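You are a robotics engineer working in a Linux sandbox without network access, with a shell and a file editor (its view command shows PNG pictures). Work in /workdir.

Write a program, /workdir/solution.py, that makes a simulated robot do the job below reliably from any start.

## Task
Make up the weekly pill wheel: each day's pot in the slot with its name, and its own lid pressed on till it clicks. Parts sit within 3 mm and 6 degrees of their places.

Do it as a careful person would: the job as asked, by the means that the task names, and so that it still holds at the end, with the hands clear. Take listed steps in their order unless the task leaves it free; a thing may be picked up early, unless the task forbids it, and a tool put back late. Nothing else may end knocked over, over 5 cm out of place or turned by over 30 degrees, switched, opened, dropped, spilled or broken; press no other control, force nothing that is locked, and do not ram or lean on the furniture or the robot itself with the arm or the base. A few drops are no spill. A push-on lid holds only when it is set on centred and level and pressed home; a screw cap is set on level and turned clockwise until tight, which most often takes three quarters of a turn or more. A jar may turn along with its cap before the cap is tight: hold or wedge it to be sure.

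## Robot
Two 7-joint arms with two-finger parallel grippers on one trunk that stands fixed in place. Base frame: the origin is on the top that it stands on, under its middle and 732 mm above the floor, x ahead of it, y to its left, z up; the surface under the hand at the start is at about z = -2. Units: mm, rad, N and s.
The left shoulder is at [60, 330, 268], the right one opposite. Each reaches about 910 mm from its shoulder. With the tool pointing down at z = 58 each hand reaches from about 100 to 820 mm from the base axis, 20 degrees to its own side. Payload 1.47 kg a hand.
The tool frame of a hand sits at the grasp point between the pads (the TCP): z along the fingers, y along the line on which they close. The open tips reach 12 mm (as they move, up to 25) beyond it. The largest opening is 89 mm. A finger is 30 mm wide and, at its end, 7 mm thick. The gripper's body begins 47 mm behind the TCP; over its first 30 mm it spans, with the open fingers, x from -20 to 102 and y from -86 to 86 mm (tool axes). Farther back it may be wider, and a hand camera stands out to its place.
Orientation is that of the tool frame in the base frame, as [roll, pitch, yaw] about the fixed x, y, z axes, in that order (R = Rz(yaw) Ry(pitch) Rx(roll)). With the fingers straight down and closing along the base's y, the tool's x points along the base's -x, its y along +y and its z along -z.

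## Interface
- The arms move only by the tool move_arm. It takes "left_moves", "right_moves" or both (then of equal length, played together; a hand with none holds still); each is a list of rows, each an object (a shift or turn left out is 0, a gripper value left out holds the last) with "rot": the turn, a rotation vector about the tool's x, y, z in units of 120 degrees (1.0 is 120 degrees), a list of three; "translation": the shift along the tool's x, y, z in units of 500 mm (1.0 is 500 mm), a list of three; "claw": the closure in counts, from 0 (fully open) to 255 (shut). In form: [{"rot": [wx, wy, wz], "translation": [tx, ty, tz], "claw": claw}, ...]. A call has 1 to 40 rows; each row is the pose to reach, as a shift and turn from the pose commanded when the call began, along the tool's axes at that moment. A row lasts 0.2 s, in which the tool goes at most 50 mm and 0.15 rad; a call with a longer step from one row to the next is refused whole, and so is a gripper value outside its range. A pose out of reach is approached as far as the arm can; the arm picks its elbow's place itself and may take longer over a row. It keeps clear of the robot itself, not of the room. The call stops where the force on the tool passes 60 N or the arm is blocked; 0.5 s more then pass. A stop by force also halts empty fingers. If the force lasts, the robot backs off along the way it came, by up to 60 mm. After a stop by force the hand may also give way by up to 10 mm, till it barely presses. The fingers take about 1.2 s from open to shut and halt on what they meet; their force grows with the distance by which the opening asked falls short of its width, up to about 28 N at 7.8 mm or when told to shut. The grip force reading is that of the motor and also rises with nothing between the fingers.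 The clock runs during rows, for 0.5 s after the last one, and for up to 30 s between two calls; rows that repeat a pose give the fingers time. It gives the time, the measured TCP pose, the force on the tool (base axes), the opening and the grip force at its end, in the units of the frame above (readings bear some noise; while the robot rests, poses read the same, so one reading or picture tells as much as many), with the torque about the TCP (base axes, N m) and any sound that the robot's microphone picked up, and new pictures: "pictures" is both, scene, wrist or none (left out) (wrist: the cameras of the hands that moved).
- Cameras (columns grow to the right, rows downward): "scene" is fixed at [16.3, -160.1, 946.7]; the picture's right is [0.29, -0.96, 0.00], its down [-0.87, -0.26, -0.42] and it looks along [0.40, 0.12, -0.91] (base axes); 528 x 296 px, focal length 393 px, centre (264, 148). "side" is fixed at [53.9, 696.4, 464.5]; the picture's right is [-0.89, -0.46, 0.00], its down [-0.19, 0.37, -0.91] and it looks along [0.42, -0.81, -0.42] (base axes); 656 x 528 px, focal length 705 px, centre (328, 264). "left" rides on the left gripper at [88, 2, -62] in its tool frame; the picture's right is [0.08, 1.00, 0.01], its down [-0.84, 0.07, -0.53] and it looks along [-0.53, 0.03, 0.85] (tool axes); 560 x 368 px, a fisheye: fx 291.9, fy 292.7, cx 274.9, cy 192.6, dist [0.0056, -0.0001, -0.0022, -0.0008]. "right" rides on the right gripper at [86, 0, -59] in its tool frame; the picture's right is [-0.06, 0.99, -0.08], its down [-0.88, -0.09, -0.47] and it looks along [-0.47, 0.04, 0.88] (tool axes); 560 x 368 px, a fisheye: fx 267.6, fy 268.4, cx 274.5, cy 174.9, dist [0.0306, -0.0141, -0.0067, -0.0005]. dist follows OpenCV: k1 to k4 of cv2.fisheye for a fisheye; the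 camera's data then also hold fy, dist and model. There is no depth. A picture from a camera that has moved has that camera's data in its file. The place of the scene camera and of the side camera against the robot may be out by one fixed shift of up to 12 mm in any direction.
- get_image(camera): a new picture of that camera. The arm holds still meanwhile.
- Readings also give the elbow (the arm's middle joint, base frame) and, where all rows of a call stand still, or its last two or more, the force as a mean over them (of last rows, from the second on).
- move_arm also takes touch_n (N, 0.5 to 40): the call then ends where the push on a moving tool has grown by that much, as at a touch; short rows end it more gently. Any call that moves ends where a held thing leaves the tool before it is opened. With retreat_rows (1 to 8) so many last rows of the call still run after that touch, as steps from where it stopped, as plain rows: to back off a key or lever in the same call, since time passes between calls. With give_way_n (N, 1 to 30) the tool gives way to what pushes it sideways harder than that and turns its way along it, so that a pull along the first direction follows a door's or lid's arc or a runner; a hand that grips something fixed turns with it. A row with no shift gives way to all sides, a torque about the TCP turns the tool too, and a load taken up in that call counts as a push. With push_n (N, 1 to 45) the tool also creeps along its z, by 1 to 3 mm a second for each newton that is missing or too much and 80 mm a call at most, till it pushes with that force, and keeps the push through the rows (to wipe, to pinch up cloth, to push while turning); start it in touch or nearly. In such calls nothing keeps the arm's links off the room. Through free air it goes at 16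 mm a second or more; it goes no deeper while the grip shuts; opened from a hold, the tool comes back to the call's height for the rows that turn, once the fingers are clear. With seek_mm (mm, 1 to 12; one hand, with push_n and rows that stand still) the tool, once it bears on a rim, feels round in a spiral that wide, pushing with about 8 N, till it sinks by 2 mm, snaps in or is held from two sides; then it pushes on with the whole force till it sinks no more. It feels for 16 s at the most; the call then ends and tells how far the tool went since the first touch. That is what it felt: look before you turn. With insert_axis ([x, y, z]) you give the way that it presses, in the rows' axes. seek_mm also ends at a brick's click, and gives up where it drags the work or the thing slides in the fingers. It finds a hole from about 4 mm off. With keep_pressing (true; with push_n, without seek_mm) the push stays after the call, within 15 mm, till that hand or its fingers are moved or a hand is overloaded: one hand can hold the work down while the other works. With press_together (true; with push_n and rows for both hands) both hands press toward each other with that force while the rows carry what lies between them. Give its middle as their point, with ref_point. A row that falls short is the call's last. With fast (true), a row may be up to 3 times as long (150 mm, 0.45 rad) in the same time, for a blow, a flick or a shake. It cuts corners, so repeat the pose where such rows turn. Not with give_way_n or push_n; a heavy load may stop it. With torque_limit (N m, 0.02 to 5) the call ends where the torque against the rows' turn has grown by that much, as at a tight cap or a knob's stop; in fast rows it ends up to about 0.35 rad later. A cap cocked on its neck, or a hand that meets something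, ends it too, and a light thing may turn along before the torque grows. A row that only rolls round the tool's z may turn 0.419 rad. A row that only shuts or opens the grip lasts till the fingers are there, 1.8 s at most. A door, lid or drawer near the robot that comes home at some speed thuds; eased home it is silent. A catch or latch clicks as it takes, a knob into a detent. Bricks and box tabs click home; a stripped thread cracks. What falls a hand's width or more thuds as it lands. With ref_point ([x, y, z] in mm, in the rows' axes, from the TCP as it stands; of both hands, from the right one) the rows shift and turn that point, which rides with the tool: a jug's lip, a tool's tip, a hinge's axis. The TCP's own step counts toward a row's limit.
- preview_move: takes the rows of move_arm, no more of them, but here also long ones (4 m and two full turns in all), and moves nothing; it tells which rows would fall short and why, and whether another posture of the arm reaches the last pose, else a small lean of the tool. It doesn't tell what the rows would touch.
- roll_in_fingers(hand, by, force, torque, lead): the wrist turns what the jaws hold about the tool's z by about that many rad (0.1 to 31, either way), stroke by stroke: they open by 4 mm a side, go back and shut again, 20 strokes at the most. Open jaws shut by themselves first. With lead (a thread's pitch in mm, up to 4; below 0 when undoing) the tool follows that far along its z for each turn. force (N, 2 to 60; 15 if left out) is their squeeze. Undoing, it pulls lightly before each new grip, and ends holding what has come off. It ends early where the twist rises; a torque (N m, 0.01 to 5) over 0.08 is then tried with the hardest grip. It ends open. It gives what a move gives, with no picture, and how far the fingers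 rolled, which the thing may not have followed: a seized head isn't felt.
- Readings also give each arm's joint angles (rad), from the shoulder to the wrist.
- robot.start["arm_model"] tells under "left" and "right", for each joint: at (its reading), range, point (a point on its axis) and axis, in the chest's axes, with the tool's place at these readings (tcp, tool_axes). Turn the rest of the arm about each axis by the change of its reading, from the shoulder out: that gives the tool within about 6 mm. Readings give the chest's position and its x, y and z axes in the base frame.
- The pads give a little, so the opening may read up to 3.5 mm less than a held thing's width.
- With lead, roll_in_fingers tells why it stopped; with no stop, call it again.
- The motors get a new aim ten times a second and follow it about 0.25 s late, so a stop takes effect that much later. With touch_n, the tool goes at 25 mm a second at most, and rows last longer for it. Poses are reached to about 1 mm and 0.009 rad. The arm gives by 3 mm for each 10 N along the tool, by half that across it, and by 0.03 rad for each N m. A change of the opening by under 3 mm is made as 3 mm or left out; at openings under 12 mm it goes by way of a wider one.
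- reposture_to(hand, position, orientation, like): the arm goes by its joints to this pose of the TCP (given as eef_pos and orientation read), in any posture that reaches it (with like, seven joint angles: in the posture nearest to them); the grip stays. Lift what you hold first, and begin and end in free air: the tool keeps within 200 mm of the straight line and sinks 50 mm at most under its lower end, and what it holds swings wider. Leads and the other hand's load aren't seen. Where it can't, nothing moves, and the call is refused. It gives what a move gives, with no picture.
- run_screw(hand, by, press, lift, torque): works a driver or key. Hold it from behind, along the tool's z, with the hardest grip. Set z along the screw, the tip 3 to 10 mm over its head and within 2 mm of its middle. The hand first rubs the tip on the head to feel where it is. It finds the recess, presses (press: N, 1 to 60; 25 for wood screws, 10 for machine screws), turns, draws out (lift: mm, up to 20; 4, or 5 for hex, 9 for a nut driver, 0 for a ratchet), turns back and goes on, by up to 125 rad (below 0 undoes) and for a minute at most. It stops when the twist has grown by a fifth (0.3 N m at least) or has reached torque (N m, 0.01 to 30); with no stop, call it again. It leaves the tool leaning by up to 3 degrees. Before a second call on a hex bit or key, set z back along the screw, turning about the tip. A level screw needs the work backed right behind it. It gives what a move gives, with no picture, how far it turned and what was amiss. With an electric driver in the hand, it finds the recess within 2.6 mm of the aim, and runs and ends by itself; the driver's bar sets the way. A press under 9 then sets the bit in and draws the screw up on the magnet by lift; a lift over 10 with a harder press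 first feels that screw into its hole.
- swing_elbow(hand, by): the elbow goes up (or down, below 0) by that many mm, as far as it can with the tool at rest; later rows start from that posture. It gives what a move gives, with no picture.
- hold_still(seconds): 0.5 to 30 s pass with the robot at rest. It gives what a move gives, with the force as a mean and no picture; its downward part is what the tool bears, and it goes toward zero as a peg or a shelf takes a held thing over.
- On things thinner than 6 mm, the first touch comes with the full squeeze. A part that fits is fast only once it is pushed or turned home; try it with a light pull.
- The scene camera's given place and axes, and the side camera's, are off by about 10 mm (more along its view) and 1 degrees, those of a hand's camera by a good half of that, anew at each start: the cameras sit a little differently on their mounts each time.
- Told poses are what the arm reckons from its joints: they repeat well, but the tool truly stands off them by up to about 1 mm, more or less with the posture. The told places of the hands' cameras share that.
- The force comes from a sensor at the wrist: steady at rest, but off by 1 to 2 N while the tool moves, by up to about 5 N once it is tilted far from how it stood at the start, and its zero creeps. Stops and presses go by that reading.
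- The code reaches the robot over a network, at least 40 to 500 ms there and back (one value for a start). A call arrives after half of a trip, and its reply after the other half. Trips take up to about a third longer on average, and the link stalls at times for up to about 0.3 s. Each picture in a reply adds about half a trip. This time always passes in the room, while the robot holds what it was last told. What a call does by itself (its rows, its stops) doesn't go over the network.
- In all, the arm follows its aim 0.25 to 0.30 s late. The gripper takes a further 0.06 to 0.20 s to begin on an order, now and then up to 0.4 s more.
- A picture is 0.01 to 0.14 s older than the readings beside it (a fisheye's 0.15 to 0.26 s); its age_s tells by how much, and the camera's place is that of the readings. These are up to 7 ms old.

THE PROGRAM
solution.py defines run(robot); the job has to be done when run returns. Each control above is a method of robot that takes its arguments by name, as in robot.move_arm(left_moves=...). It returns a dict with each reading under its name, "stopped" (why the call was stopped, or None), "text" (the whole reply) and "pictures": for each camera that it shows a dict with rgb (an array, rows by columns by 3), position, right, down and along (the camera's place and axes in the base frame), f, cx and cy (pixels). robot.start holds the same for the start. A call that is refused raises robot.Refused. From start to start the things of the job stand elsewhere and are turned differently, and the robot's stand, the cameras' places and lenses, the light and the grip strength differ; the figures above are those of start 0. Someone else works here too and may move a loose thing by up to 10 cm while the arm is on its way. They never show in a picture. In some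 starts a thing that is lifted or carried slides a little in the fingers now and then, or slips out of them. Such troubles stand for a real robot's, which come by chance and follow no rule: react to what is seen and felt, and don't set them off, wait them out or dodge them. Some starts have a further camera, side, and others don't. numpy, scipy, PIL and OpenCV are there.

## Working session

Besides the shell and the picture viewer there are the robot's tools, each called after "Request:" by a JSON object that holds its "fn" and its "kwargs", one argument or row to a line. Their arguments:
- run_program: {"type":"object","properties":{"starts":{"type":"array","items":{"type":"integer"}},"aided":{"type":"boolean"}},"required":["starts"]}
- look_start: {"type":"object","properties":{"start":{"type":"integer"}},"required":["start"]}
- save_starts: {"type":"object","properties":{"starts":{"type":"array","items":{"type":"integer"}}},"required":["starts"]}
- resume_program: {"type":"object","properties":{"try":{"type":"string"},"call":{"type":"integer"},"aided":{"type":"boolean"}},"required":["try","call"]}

Start 0 reads:
clock: 0.0
left_eef_pos: [444.8, 127.7, 291.2]
left_orientation: [-3.14, -0.002, -3.14]
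left_force: [0.0, 0.0, 0.0]
left_wrist_torque: [0.0, 0.0, 0.0]
left_grip_width: 88.9
left_grip_force: 0.1
left_joint angles: [0.817, -0.155, -0.311, 2.019, -0.047, 1.271, -2.616]
left_elbow: [74.2, 338.0, 565.0]
right_eef_pos: [385.4, -256.2, 295.0]
right_orientation: [-3.141, -0.001, -3.141]
right_force: [0.0, 0.0, 0.0]
right_wrist_torque: [0.0, 0.0, 0.0]
right_grip_width: 88.9
right_grip_force: 0.0
right_joint angles: [1.089, -0.663, -0.654, 2.295, -0.389, 1.415, -2.532]
right_elbow: [20.2, -476.0, 525.0]
chest position: [0.2, -0.0, 268.1]
chest axes: [[1.0, 0.0, 0.0], [0.0, 1.0, 0.0], [0.0, 0.0, 1.0]]
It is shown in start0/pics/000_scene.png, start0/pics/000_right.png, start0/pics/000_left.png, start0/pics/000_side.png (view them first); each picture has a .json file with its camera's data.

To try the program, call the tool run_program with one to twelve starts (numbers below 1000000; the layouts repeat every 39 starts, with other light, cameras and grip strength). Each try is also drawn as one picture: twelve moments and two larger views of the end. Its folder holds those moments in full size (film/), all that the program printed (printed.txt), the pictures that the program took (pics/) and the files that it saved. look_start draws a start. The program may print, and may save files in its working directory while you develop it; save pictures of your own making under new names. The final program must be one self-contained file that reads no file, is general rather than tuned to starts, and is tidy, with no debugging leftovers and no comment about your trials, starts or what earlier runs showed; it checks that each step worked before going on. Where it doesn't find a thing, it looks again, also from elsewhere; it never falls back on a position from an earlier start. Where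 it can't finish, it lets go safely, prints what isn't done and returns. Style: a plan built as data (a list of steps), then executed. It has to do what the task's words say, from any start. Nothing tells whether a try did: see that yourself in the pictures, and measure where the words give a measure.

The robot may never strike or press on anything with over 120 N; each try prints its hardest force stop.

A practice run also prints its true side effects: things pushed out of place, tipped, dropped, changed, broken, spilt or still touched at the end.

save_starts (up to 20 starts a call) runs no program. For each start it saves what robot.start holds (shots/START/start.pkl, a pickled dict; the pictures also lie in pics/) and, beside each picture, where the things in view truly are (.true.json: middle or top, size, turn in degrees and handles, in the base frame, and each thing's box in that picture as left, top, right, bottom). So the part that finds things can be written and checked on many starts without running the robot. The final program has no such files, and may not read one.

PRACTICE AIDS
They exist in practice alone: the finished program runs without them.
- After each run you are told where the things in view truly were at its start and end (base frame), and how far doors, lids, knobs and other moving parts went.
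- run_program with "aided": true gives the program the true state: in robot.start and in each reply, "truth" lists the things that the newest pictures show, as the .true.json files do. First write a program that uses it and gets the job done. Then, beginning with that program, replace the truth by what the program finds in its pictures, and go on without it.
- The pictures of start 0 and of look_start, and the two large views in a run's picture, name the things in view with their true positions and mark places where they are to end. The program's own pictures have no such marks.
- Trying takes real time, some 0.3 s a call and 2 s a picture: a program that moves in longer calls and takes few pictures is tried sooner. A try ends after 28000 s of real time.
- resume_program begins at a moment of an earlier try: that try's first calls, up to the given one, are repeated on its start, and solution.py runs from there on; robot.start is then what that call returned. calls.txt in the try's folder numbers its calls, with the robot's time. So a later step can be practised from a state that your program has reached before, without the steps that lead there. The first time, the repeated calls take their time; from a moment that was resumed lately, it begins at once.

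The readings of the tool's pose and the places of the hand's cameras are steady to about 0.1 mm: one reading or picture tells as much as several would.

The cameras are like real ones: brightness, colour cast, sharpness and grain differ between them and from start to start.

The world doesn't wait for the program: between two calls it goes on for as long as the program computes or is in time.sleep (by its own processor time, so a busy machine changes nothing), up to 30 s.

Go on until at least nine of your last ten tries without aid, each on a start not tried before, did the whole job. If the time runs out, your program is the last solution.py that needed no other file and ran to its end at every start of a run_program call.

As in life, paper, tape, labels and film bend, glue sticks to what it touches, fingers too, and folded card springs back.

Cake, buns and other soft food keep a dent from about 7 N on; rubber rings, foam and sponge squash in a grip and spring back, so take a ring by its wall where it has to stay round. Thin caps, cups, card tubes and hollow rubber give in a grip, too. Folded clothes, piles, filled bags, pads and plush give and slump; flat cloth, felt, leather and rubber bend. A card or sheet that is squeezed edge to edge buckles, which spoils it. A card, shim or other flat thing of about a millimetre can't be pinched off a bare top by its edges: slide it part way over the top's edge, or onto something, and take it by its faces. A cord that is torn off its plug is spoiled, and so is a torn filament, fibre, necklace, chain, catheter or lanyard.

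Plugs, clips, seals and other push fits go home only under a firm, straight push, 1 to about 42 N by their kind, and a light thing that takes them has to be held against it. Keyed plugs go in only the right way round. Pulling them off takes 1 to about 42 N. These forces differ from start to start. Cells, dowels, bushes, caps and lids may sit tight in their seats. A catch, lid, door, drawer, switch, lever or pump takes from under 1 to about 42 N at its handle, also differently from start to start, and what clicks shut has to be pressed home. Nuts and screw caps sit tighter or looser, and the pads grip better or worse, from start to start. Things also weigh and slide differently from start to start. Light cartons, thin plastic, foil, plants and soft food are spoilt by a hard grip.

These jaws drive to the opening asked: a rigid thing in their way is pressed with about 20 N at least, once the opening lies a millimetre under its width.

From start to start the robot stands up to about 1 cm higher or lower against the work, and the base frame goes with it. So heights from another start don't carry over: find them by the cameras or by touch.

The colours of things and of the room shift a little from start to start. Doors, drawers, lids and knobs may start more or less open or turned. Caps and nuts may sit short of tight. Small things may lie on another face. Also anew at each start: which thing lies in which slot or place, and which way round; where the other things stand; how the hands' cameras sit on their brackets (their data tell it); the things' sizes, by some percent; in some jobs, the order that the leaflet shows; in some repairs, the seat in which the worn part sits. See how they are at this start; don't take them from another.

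```bash
cd /workdir; ls -laR . | head -50; for f in start0/pics/*.json; do echo $f; cat $f; echo; done; nproc; free -g; python3 -c "import cv2, scipy, numpy; print(cv2.__version__, scipy.__version__, numpy.__version__)"
```

```text
.:
total 16
drwxr-xr-x  4 agent agent 4096 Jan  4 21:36 .
drwxr-xr-x 22 root  root  4096 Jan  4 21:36 ..
drwxr-xr-x  2 agent agent 4096 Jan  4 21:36 pics
drwxr-xr-x  3 agent agent 4096 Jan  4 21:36 start0

./pics:
total 8
drwxr-xr-x 2 agent agent 4096 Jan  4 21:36 .
drwxr-xr-x 4 agent agent 4096 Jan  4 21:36 ..

./start0:
total 12
drwxr-xr-x 3 agent agent 4096 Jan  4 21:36 .
drwxr-xr-x 4 agent agent 4096 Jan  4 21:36 ..
drwxr-xr-x 2 agent agent 4096 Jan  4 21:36 pics

./start0/pics:
total 1452
drwxr-xr-x 2 agent agent   4096 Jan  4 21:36 .
drwxr-xr-x 3 agent agent   4096 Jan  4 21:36 ..
-rw-r--r-- 1 agent agent    273 Jan  1  1970 000_left.json
-rw-r--r-- 1 agent agent 323577 Jan  1  1970 000_left.png
-rw-r--r-- 1 agent agent    274 Jan  1  1970 000_right.json
-rw-r--r-- 1 agent agent 313707 Jan  1  1970 000_right.png
-rw-r--r-- 1 agent agent    195 Jan  1  1970 000_scene.json
-rw-r--r-- 1 agent agent 252488 Jan  1  1970 000_scene.png
-rw-r--r-- 1 agent agent    193 Jan  1  1970 000_side.json
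-rw-r--r-- 1 agent agent 567818 Jan  1  1970 000_side.png
start0/pics/000_left.json
{"position": [356.9, 130.3, 354.1], "right": [-0.0826, 0.9965, -0.0136], "down": [0.8461, 0.0773, 0.5274], "along": [0.5265, 0.032, -0.8495], "f": 291.9, "cx": 274.9, "cy": 192.6, "fy": 292.7, "dist": [0.0056, -0.0001, -0.0022, -0.0008], "model": "fisheye", "age_s": 0.174}
start0/pics/000_right.json
{"position": [299.3, -255.8, 353.5], "right": [0.0606, 0.9948, 0.0817], "down": [0.8797, -0.0919, 0.4665], "along": [0.4716, 0.0436, -0.8807], "f": 267.6, "cx": 274.5, "cy": 174.9, "fy": 268.4, "dist": [0.0306, -0.0141, -0.0067, -0.0005], "model": "fisheye", "age_s": 0.152}
start0/pics/000_scene.json
{"position": [16.3, -160.1, 946.7], "right": [0.2891, -0.9573, 0.0], "down": [-0.8696, -0.2627, -0.4181], "along": [0.4003, 0.1209, -0.9084], "f": 393.2, "cx": 264.0, "cy": 148.0, "age_s": 0.115}
start0/pics/000_side.json
{"position": [53.9, 696.4, 464.5], "right": [-0.8854, -0.4649, 0.0], "down": [-0.193, 0.3675, -0.9098], "along": [0.423, -0.8055, -0.4151], "f": 705.2, "cx": 328.0, "cy": 264.0, "age_s": 0.114}
2
               total        used        free      shared  buff/cache   available
Mem:               3           0           3           0           0           3
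Swap:              0           0           0
4.12.0 1.16.1 2.3.5
```

View /workdir/start0/pics/000_scene.png

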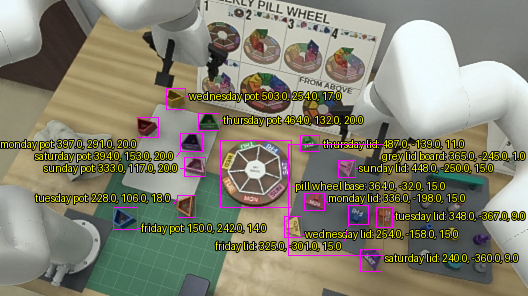

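View /workdir/start0/pics/000_right.png

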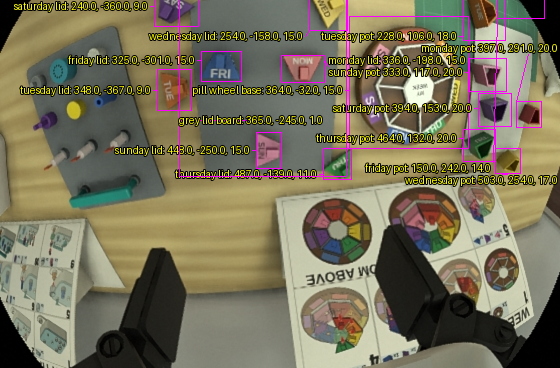

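View /workdir/start0/pics/000_left.png

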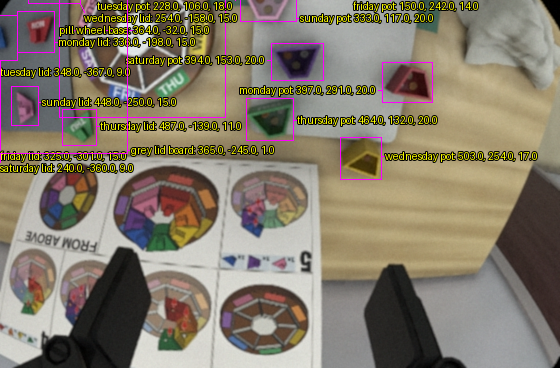

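View /workdir/start0/pics/000_side.png

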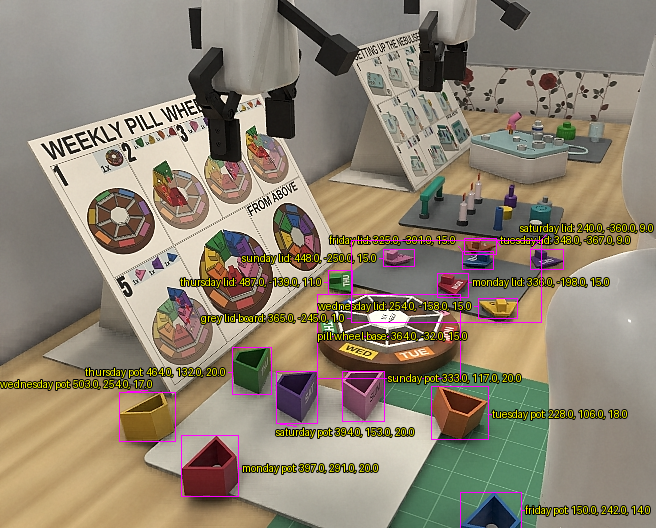

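Request:
{"fn": "save_starts", "kwargs": {
  "starts": [0,1,2,3,4,5,6,7,8,9,10,11,12,13,14,15,16,17,18,19]
}}

```text
shots/0: start.pkl, pics/000_scene.true.json, pics/000_right.true.json, pics/000_left.true.json, pics/000_side.true.json
shots/1: start.pkl, pics/000_scene.true.json, pics/000_right.true.json, pics/000_left.true.json, pics/000_side.true.json
shots/2: start.pkl, pics/000_scene.true.json, pics/000_right.true.json, pics/000_left.true.json, pics/000_side.true.json
shots/3: start.pkl, pics/000_scene.true.json, pics/000_right.true.json, pics/000_left.true.json, pics/000_side.true.json
shots/4: start.pkl, pics/000_scene.true.json, pics/000_right.true.json, pics/000_left.true.json, pics/000_side.true.json
shots/5: start.pkl, pics/000_scene.true.json, pics/000_right.true.json, pics/000_left.true.json, pics/000_side.true.json
shots/6: start.pkl, pics/000_scene.true.json, pics/000_right.true.json, pics/000_left.true.json, pics/000_side.true.json
shots/7: start.pkl, pics/000_scene.true.json, pics/000_right.true.json, pics/000_left.true.json, pics/000_side.true.json
shots/8: start.pkl, pics/000_scene.true.json, pics/000_right.true.json, pics/000_left.true.json, pics/000_side.true.json
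shots/9: start.pkl, pics/000_scene.true.json, pics/000_right.true.json, pics/000_left.true.json, pics/000_side.true.json
shots/10: start.pkl, pics/000_scene.true.json, pics/000_right.true.json, pics/000_left.true.json, pics/000_side.true.json
shots/11: start.pkl, pics/000_scene.true.json, pics/000_right.true.json, pics/000_left.true.json, pics/000_side.true.json
shots/12: start.pkl, pics/000_scene.true.json, pics/000_right.true.json, pics/000_left.true.json, pics/000_side.true.json
shots/13: start.pkl, pics/000_scene.true.json, pics/000_right.true.json, pics/000_left.true.json, pics/000_side.true.json
shots/14: start.pkl, pics/000_scene.true.json, pics/000_right.true.json, pics/000_left.true.json, pics/000_side.true.json
shots/15: start.pkl, pics/000_scene.true.json, pics/000_right.true.json, pics/000_left.true.json, pics/000_side.true.json
shots/16: start.pkl, pics/000_scene.true.json, pics/000_right.true.json, pics/000_left.true.json, pics/000_side.true.json
shots/17: start.pkl, pics/000_scene.true.json, pics/000_right.true.json, pics/000_left.true.json, pics/000_side.true.json
shots/18: start.pkl, pics/000_scene.true.json, pics/000_right.true.json, pics/000_left.true.json, pics/000_side.true.json
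shots/19: start.pkl, pics/000_scene.true.json, pics/000_right.true.json, pics/000_left.true.json, pics/000_side.true.json
```

```bash
cd /workdir; ls -la shots/0 shots/0/pics; cat shots/0/pics/000_scene.true.json; echo; python3 -c "
import pickle
d=pickle.load(open('shots/0/start.pkl','rb'))
for k,v in d.items():
    if k=='pictures':
        for c,p in v.items(): print(c,{a:(b.shape if hasattr(b,'shape') else b) for a,b in p.items()})
    else: print(k,':',v)
"
```

```text
shots/0:
total 2700
drwxr-xr-x  3 agent agent    4096 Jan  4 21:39 .
drwxr-xr-x 22 agent agent    4096 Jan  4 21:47 ..
drwxr-xr-x  2 agent agent    4096 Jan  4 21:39 pics
-rw-r--r--  1 agent agent 2749678 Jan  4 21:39 start.pkl

shots/0/pics:
total 1428
drwxr-xr-x 2 agent agent   4096 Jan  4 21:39 .
drwxr-xr-x 3 agent agent   4096 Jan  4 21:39 ..
-rw-r--r-- 1 agent agent    273 Jan  1  1970 000_left.json
-rw-r--r-- 1 agent agent 311123 Jan  1  1970 000_left.png
-rw-r--r-- 1 agent agent   2676 Jan  1  1970 000_left.true.json
-rw-r--r-- 1 agent agent    274 Jan  1  1970 000_right.json
-rw-r--r-- 1 agent agent 302660 Jan  1  1970 000_right.png
-rw-r--r-- 1 agent agent   2687 Jan  1  1970 000_right.true.json
-rw-r--r-- 1 agent agent    195 Jan  1  1970 000_scene.json
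-rw-r--r-- 1 agent agent 238139 Jan  1  1970 000_scene.png
-rw-r--r-- 1 agent agent   2701 Jan  1  1970 000_scene.true.json
-rw-r--r-- 1 agent agent    193 Jan  1  1970 000_side.json
-rw-r--r-- 1 agent agent 561622 Jan  1  1970 000_side.png
-rw-r--r-- 1 agent agent   2702 Jan  1  1970 000_side.true.json
{"time_s": 0.0, "things": [{"name": "pill wheel base", "centre": [364.0, -32.0, 15.0], "size": [180.0, 180.0, 34.0], "yaw": -81.0, "tilt": 0, "foot_top_z": [-2.0, 32.0], "box": [220, 140, 291, 207]}, {"name": "monday pot", "centre": [397.0, 291.0, 20.0], "size": [53.0, 34.0, 32.0], "yaw": 90.0, "tilt": 0, "foot_top_z": [4.0, 36.0], "box": [137, 117, 158, 137]}, {"name": "tuesday pot", "centre": [228.0, 106.0, 18.0], "size": [53.0, 34.0, 32.0], "yaw": 13.0, "tilt": 12, "foot_top_z": [-4.0, 40.0], "box": [177, 195, 195, 217]}, {"name": "wednesday pot", "centre": [503.0, 254.0, 17.0], "size": [53.0, 34.0, 32.0], "yaw": 76.0, "tilt": 14, "foot_top_z": [-2.0, 37.0], "box": [166, 88, 185, 109]}, {"name": "thursday pot", "centre": [464.0, 132.0, 20.0], "size": [53.0, 34.0, 32.0], "yaw": -72.0, "tilt": 0, "foot_top_z": [4.0, 36.0], "box": [198, 113, 219, 130]}, {"name": "friday pot", "centre": [150.0, 242.0, 14.0], "size": [53.0, 34.0, 32.0], "yaw": 75.0, "tilt": 0, "foot_top_z": [-2.0, 30.0], "box": [113, 207, 137, 229]}, {"name": "saturday pot", "centre": [394.0, 153.0, 20.0], "size": [53.0, 34.0, 32.0], "yaw": -79.0, "tilt": 0, "foot_top_z": [4.0, 36.0], "box": [180, 133, 202, 151]}, {"name": "sunday pot", "centre": [333.0, 117.0, 20.0], "size": [53.0, 34.0, 32.0], "yaw": -87.0, "tilt": 0, "foot_top_z": [4.0, 36.0], "box": [184, 157, 205, 176]}, {"name": "monday lid", "centre": [336.0, -198.0, 15.0], "size": [53.0, 34.0, 22.0], "yaw": -92.0, "tilt": 0, "foot_top_z": [4.0, 26.0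], "box": [304, 193, 324, 210]}, {"name": "tuesday lid", "centre": [348.0, -367.0, 9.0], "size": [53.0, 34.0, 22.0], "yaw": 2.0, "tilt": 0, "foot_top_z": [-2.0, 20.0], "box": [376, 207, 392, 227]}, {"name": "wednesday lid", "centre": [254.0, -158.0, 15.0], "size": [53.0, 34.0, 22.0], "yaw": 24.0, "tilt": 0, "foot_top_z": [4.0, 26.0], "box": [284, 216, 301, 237]}, {"name": "thursday lid", "centre": [487.0, -139.0, 11.0], "size": [53.0, 34.0, 22.0], "yaw": -62.0, "tilt": 14, "foot_top_z": [-7.0, 30.0], "box": [300, 135, 319, 151]}, {"name": "friday lid", "centre": [325.0, -301.0, 15.0], "size": [53.0, 34.0, 22.0], "yaw": 81.0, "tilt": 0, "foot_top_z": [4.0, 26.0], "box": [348, 205, 368, 224]}, {"name": "saturday lid", "centre": [240.0, -360.0, 9.0], "size": [53.0, 34.0, 22.0], "yaw": -127.0, "tilt": 0, "foot_top_z": [-2.0, 20.0], "box": [360, 249, 381, 271]}, {"name": "sunday lid", "centre": [448.0, -250.0, 15.0], "size": [53.0, 34.0, 22.0], "yaw": -6.0, "tilt": 0, "foot_top_z": [4.0, 26.0], "box": [338, 160, 355, 177]}, {"name": "grey lid board", "centre": [365.0, -245.0, 1.0], "size": [192.0, 251.0, 6.0], "yaw": -93.0, "tilt": 0, "foot_top_z": [-2.0, 4.0], "box": [288, 144, 383, 255]}]}
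stopped : None
text : clock: 0.0
left_eef_pos: [444.8, 127.7, 291.2]
left_orientation: [-3.14, -0.002, -3.14]
left_force: [0.0, 0.0, 0.0]
left_wrist_torque: [0.0, 0.0, 0.0]
left_grip_width: 88.9
left_grip_force: 0.1
left_joint angles: [0.817, -0.155, -0.311, 2.019, -0.047, 1.271, -2.616]
left_elbow: [74.2, 338.0, 565.0]
right_eef_pos: [385.4, -256.2, 295.0]
right_orientation: [-3.141, -0.001, -3.141]
right_force: [0.0, 0.0, 0.0]
right_wrist_torque: [0.0, 0.0, 0.0]
right_grip_width: 88.9
right_grip_force: 0.0
right_joint angles: [1.089, -0.663, -0.654, 2.295, -0.389, 1.415, -2.532]
right_elbow: [20.2, -476.0, 525.0]
chest position: [0.2, -0.0, 268.1]
chest axes: [[1.0, 0.0, 0.0], [0.0, 1.0, 0.0], [0.0, 0.0, 1.0]]
clock : 0.0
left_eef_pos : [444.8, 127.7, 291.2]
left_orientation : [-3.14, -0.002, -3.14]
left_force : [0.0, 0.0, 0.0]
left_wrist_torque : [0.0, 0.0, 0.0]
left_grip_width : 88.9
left_grip_force : 0.1
left_joint angles : [0.817, -0.155, -0.311, 2.019, -0.047, 1.271, -2.616]
left_elbow : [74.2, 338.0, 565.0]
right_eef_pos : [385.4, -256.2, 295.0]
right_orientation : [-3.141, -0.001, -3.141]
right_force : [0.0, 0.0, 0.0]
right_wrist_torque : [0.0, 0.0, 0.0]
right_grip_width : 88.9
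right_grip_force : 0.0
right_joint angles : [1.089, -0.663, -0.654, 2.295, -0.389, 1.415, -2.532]
right_elbow : [20.2, -476.0, 525.0]
chest position : [0.2, -0.0, 268.1]
chest axes : [[1.0, 0.0, 0.0], [0.0, 1.0, 0.0], [0.0, 0.0, 1.0]]
scene {'position': (3,), 'right': (3,), 'down': (3,), 'along': (3,), 'f': 393.2, 'cx': 264.0, 'cy': 148.0, 'age_s': 0.115, 'rgb': (296, 528, 3)}
right {'position': (3,), 'right': (3,), 'down': (3,), 'along': (3,), 'f': 267.6, 'cx': 274.5, 'cy': 174.9, 'fy': 268.4, 'dist': (4,), 'model': 'fisheye', 'age_s': 0.152, 'rgb': (368, 560, 3)}
left {'position': (3,), 'right': (3,), 'down': (3,), 'along': (3,), 'f': 291.9, 'cx': 274.9, 'cy': 192.6, 'fy': 292.7, 'dist': (4,), 'model': 'fisheye', 'age_s': 0.174, 'rgb': (368, 560, 3)}
side {'position': (3,), 'right': (3,), 'down': (3,), 'along': (3,), 'f': 705.2, 'cx': 328.0, 'cy': 264.0, 'age_s': 0.114, 'rgb': (528, 656, 3)}
arm_model : {'left': {'at': [0.81751, -0.15586, -0.31067, 2.01987, -0.048, 1.27112, -2.61625], 'range': [[-3.05433, 3.05433], [-2.02458, 2.05949], [-3.05433, 3.05433], [-0.05236, 3.15905], [-3.05433, 3.05433], [-1.65806, 3.10669], [-3.05433, 3.05433]], 'point': [[60.0, 330.0, 0.0], [60.0, 330.0, 0.0], [28.9, 363.2, 289.5], [74.4, 338.1, 297.2], [379.2, 166.0, 269.9], [379.2, 166.0, 269.9], [444.9, 127.8, 172.9]], 'axis': [[0.0, 0.0, -1.0], [0.7294, 0.6841, 0.0], [0.1062, -0.1133, -0.9879], [0.4879, 0.8716, -0.0475], [-0.8266, 0.4788, 0.2957], [0.5008, 0.8656, -0.0017], [0.0013, 0.0012, 1.0]], 'slides': [False, False, False, False, False, False, False], 'tcp': [444.7, 127.7, 23.1], 'tool_axes': [[-1.0, -0.0009, 0.0013], [-0.0009, 1.0, -0.0012], [-0.0013, -0.0012, -1.0]]}, 'right': {'at': [1.08909, -0.6634, -0.65432, 2.29493, -0.38868, 1.41511, -2.53195], 'range': [[-3.05433, 3.05433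], [-2.02458, 2.05949], [-3.05433, 3.05433], [-0.05236, 3.15905], [-3.05433, 3.05433], [-1.65806, 3.10669], [-3.05433, 3.05433]], 'point': [[60.0, -330.0, 0.0], [60.0, -330.0, 0.0], [-23.6, -489.9, 230.9], [19.9, -475.6, 256.6], [323.4, -299.7, 273.9], [323.4, -299.7, 273.9], [385.6, -256.2, 176.9]], 'axis': [[0.0, 0.0, 1.0], [-0.8862, 0.4633, 0.0], [-0.2853, -0.5457, 0.7879], [-0.481, 0.7926, 0.3747], [0.81, 0.5653, -0.1561], [-0.5723, 0.82, 0.0004], [-0.001, -0.0002, -1.0]], 'slides': [False, False, False, False, False, False, False], 'tcp': [385.4, -256.2, 27.1], 'tool_axes': [[-1.0, 0.0004, 0.001], [0.0004, 1.0, -0.0002], [-0.001, -0.0002, -1.0]]}}
```

Request:
{"fn": "save_starts", "kwargs": {
  "starts": [20,21,22,23,24,25,26,27,28,29,30,31,32,33,34,35,36,37,38]
}}

```text
shots/20: start.pkl, pics/000_scene.true.json, pics/000_right.true.json, pics/000_left.true.json, pics/000_side.true.json
shots/21: start.pkl, pics/000_scene.true.json, pics/000_right.true.json, pics/000_left.true.json, pics/000_side.true.json
shots/22: start.pkl, pics/000_scene.true.json, pics/000_right.true.json, pics/000_left.true.json, pics/000_side.true.json
shots/23: start.pkl, pics/000_scene.true.json, pics/000_right.true.json, pics/000_left.true.json, pics/000_side.true.json
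shots/24: start.pkl, pics/000_scene.true.json, pics/000_right.true.json, pics/000_left.true.json, pics/000_side.true.json
shots/25: start.pkl, pics/000_scene.true.json, pics/000_right.true.json, pics/000_left.true.json, pics/000_side.true.json
shots/26: start.pkl, pics/000_scene.true.json, pics/000_right.true.json, pics/000_left.true.json, pics/000_side.true.json
shots/27: start.pkl, pics/000_scene.true.json, pics/000_right.true.json, pics/000_left.true.json, pics/000_side.true.json
shots/28: start.pkl, pics/000_scene.true.json, pics/000_right.true.json, pics/000_left.true.json, pics/000_side.true.json
shots/29: start.pkl, pics/000_scene.true.json, pics/000_right.true.json, pics/000_left.true.json, pics/000_side.true.json
shots/30: start.pkl, pics/000_scene.true.json, pics/000_right.true.json, pics/000_left.true.json, pics/000_side.true.json
shots/31: start.pkl, pics/000_scene.true.json, pics/000_right.true.json, pics/000_left.true.json, pics/000_side.true.json
shots/32: start.pkl, pics/000_scene.true.json, pics/000_right.true.json, pics/000_left.true.json, pics/000_side.true.json
shots/33: start.pkl, pics/000_scene.true.json, pics/000_right.true.json, pics/000_left.true.json, pics/000_side.true.json
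shots/34: start.pkl, pics/000_scene.true.json, pics/000_right.true.json, pics/000_left.true.json, pics/000_side.true.json
shots/35: start.pkl, pics/000_scene.true.json, pics/000_right.true.json, pics/000_left.true.json, pics/000_side.true.json
shots/36: start.pkl, pics/000_scene.true.json, pics/000_right.true.json, pics/000_left.true.json, pics/000_side.true.json
shots/37: start.pkl, pics/000_scene.true.json, pics/000_right.true.json, pics/000_left.true.json, pics/000_side.true.json
shots/38: start.pkl, pics/000_scene.true.json, pics/000_right.true.json, pics/000_left.true.json, pics/000_side.true.json
```

```bash
cd /workdir; mkdir -p v; cat > tools_view.py <<'E'
import cv2, numpy as np, sys
def up(path, box, s, out):
    im=cv2.imread(path); l,t,r,b=box
    cv2.imwrite(out, cv2.resize(im[t:b,l:r],None,fx=s,fy=s,interpolation=cv2.INTER_CUBIC))
if __name__=='__main__':
    up(sys.argv[1], list(map(int,sys.argv[2:6])), float(sys.argv[6]), sys.argv[7])
E
python3 tools_view.py shots/0/pics/000_side.png 0 60 360 410 3.5 v/a.png
python3 tools_view.py shots/0/pics/000_side.png 100 220 600 528 2.8 v/b.png
python3 - <<'E'
import cv2, numpy as np
ims=[]
for s in range(12):
    im=cv2.imread(f'shots/{s}/pics/000_scene.png'); print(im.shape); ims.append(cv2.resize(im,(528,296)))
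cv2.imwrite('v/c.png',np.vstack([np.hstack(ims[i:i+3]) for i in range(0,12,3)]))
E
```

```text
(296, 528, 3)
(296, 528, 3)
(296, 528, 3)
(296, 528, 3)
(296, 528, 3)
(296, 528, 3)
(296, 528, 3)
(296, 528, 3)
(296, 528, 3)
(296, 528, 3)
(296, 528, 3)
(296, 528, 3)
```

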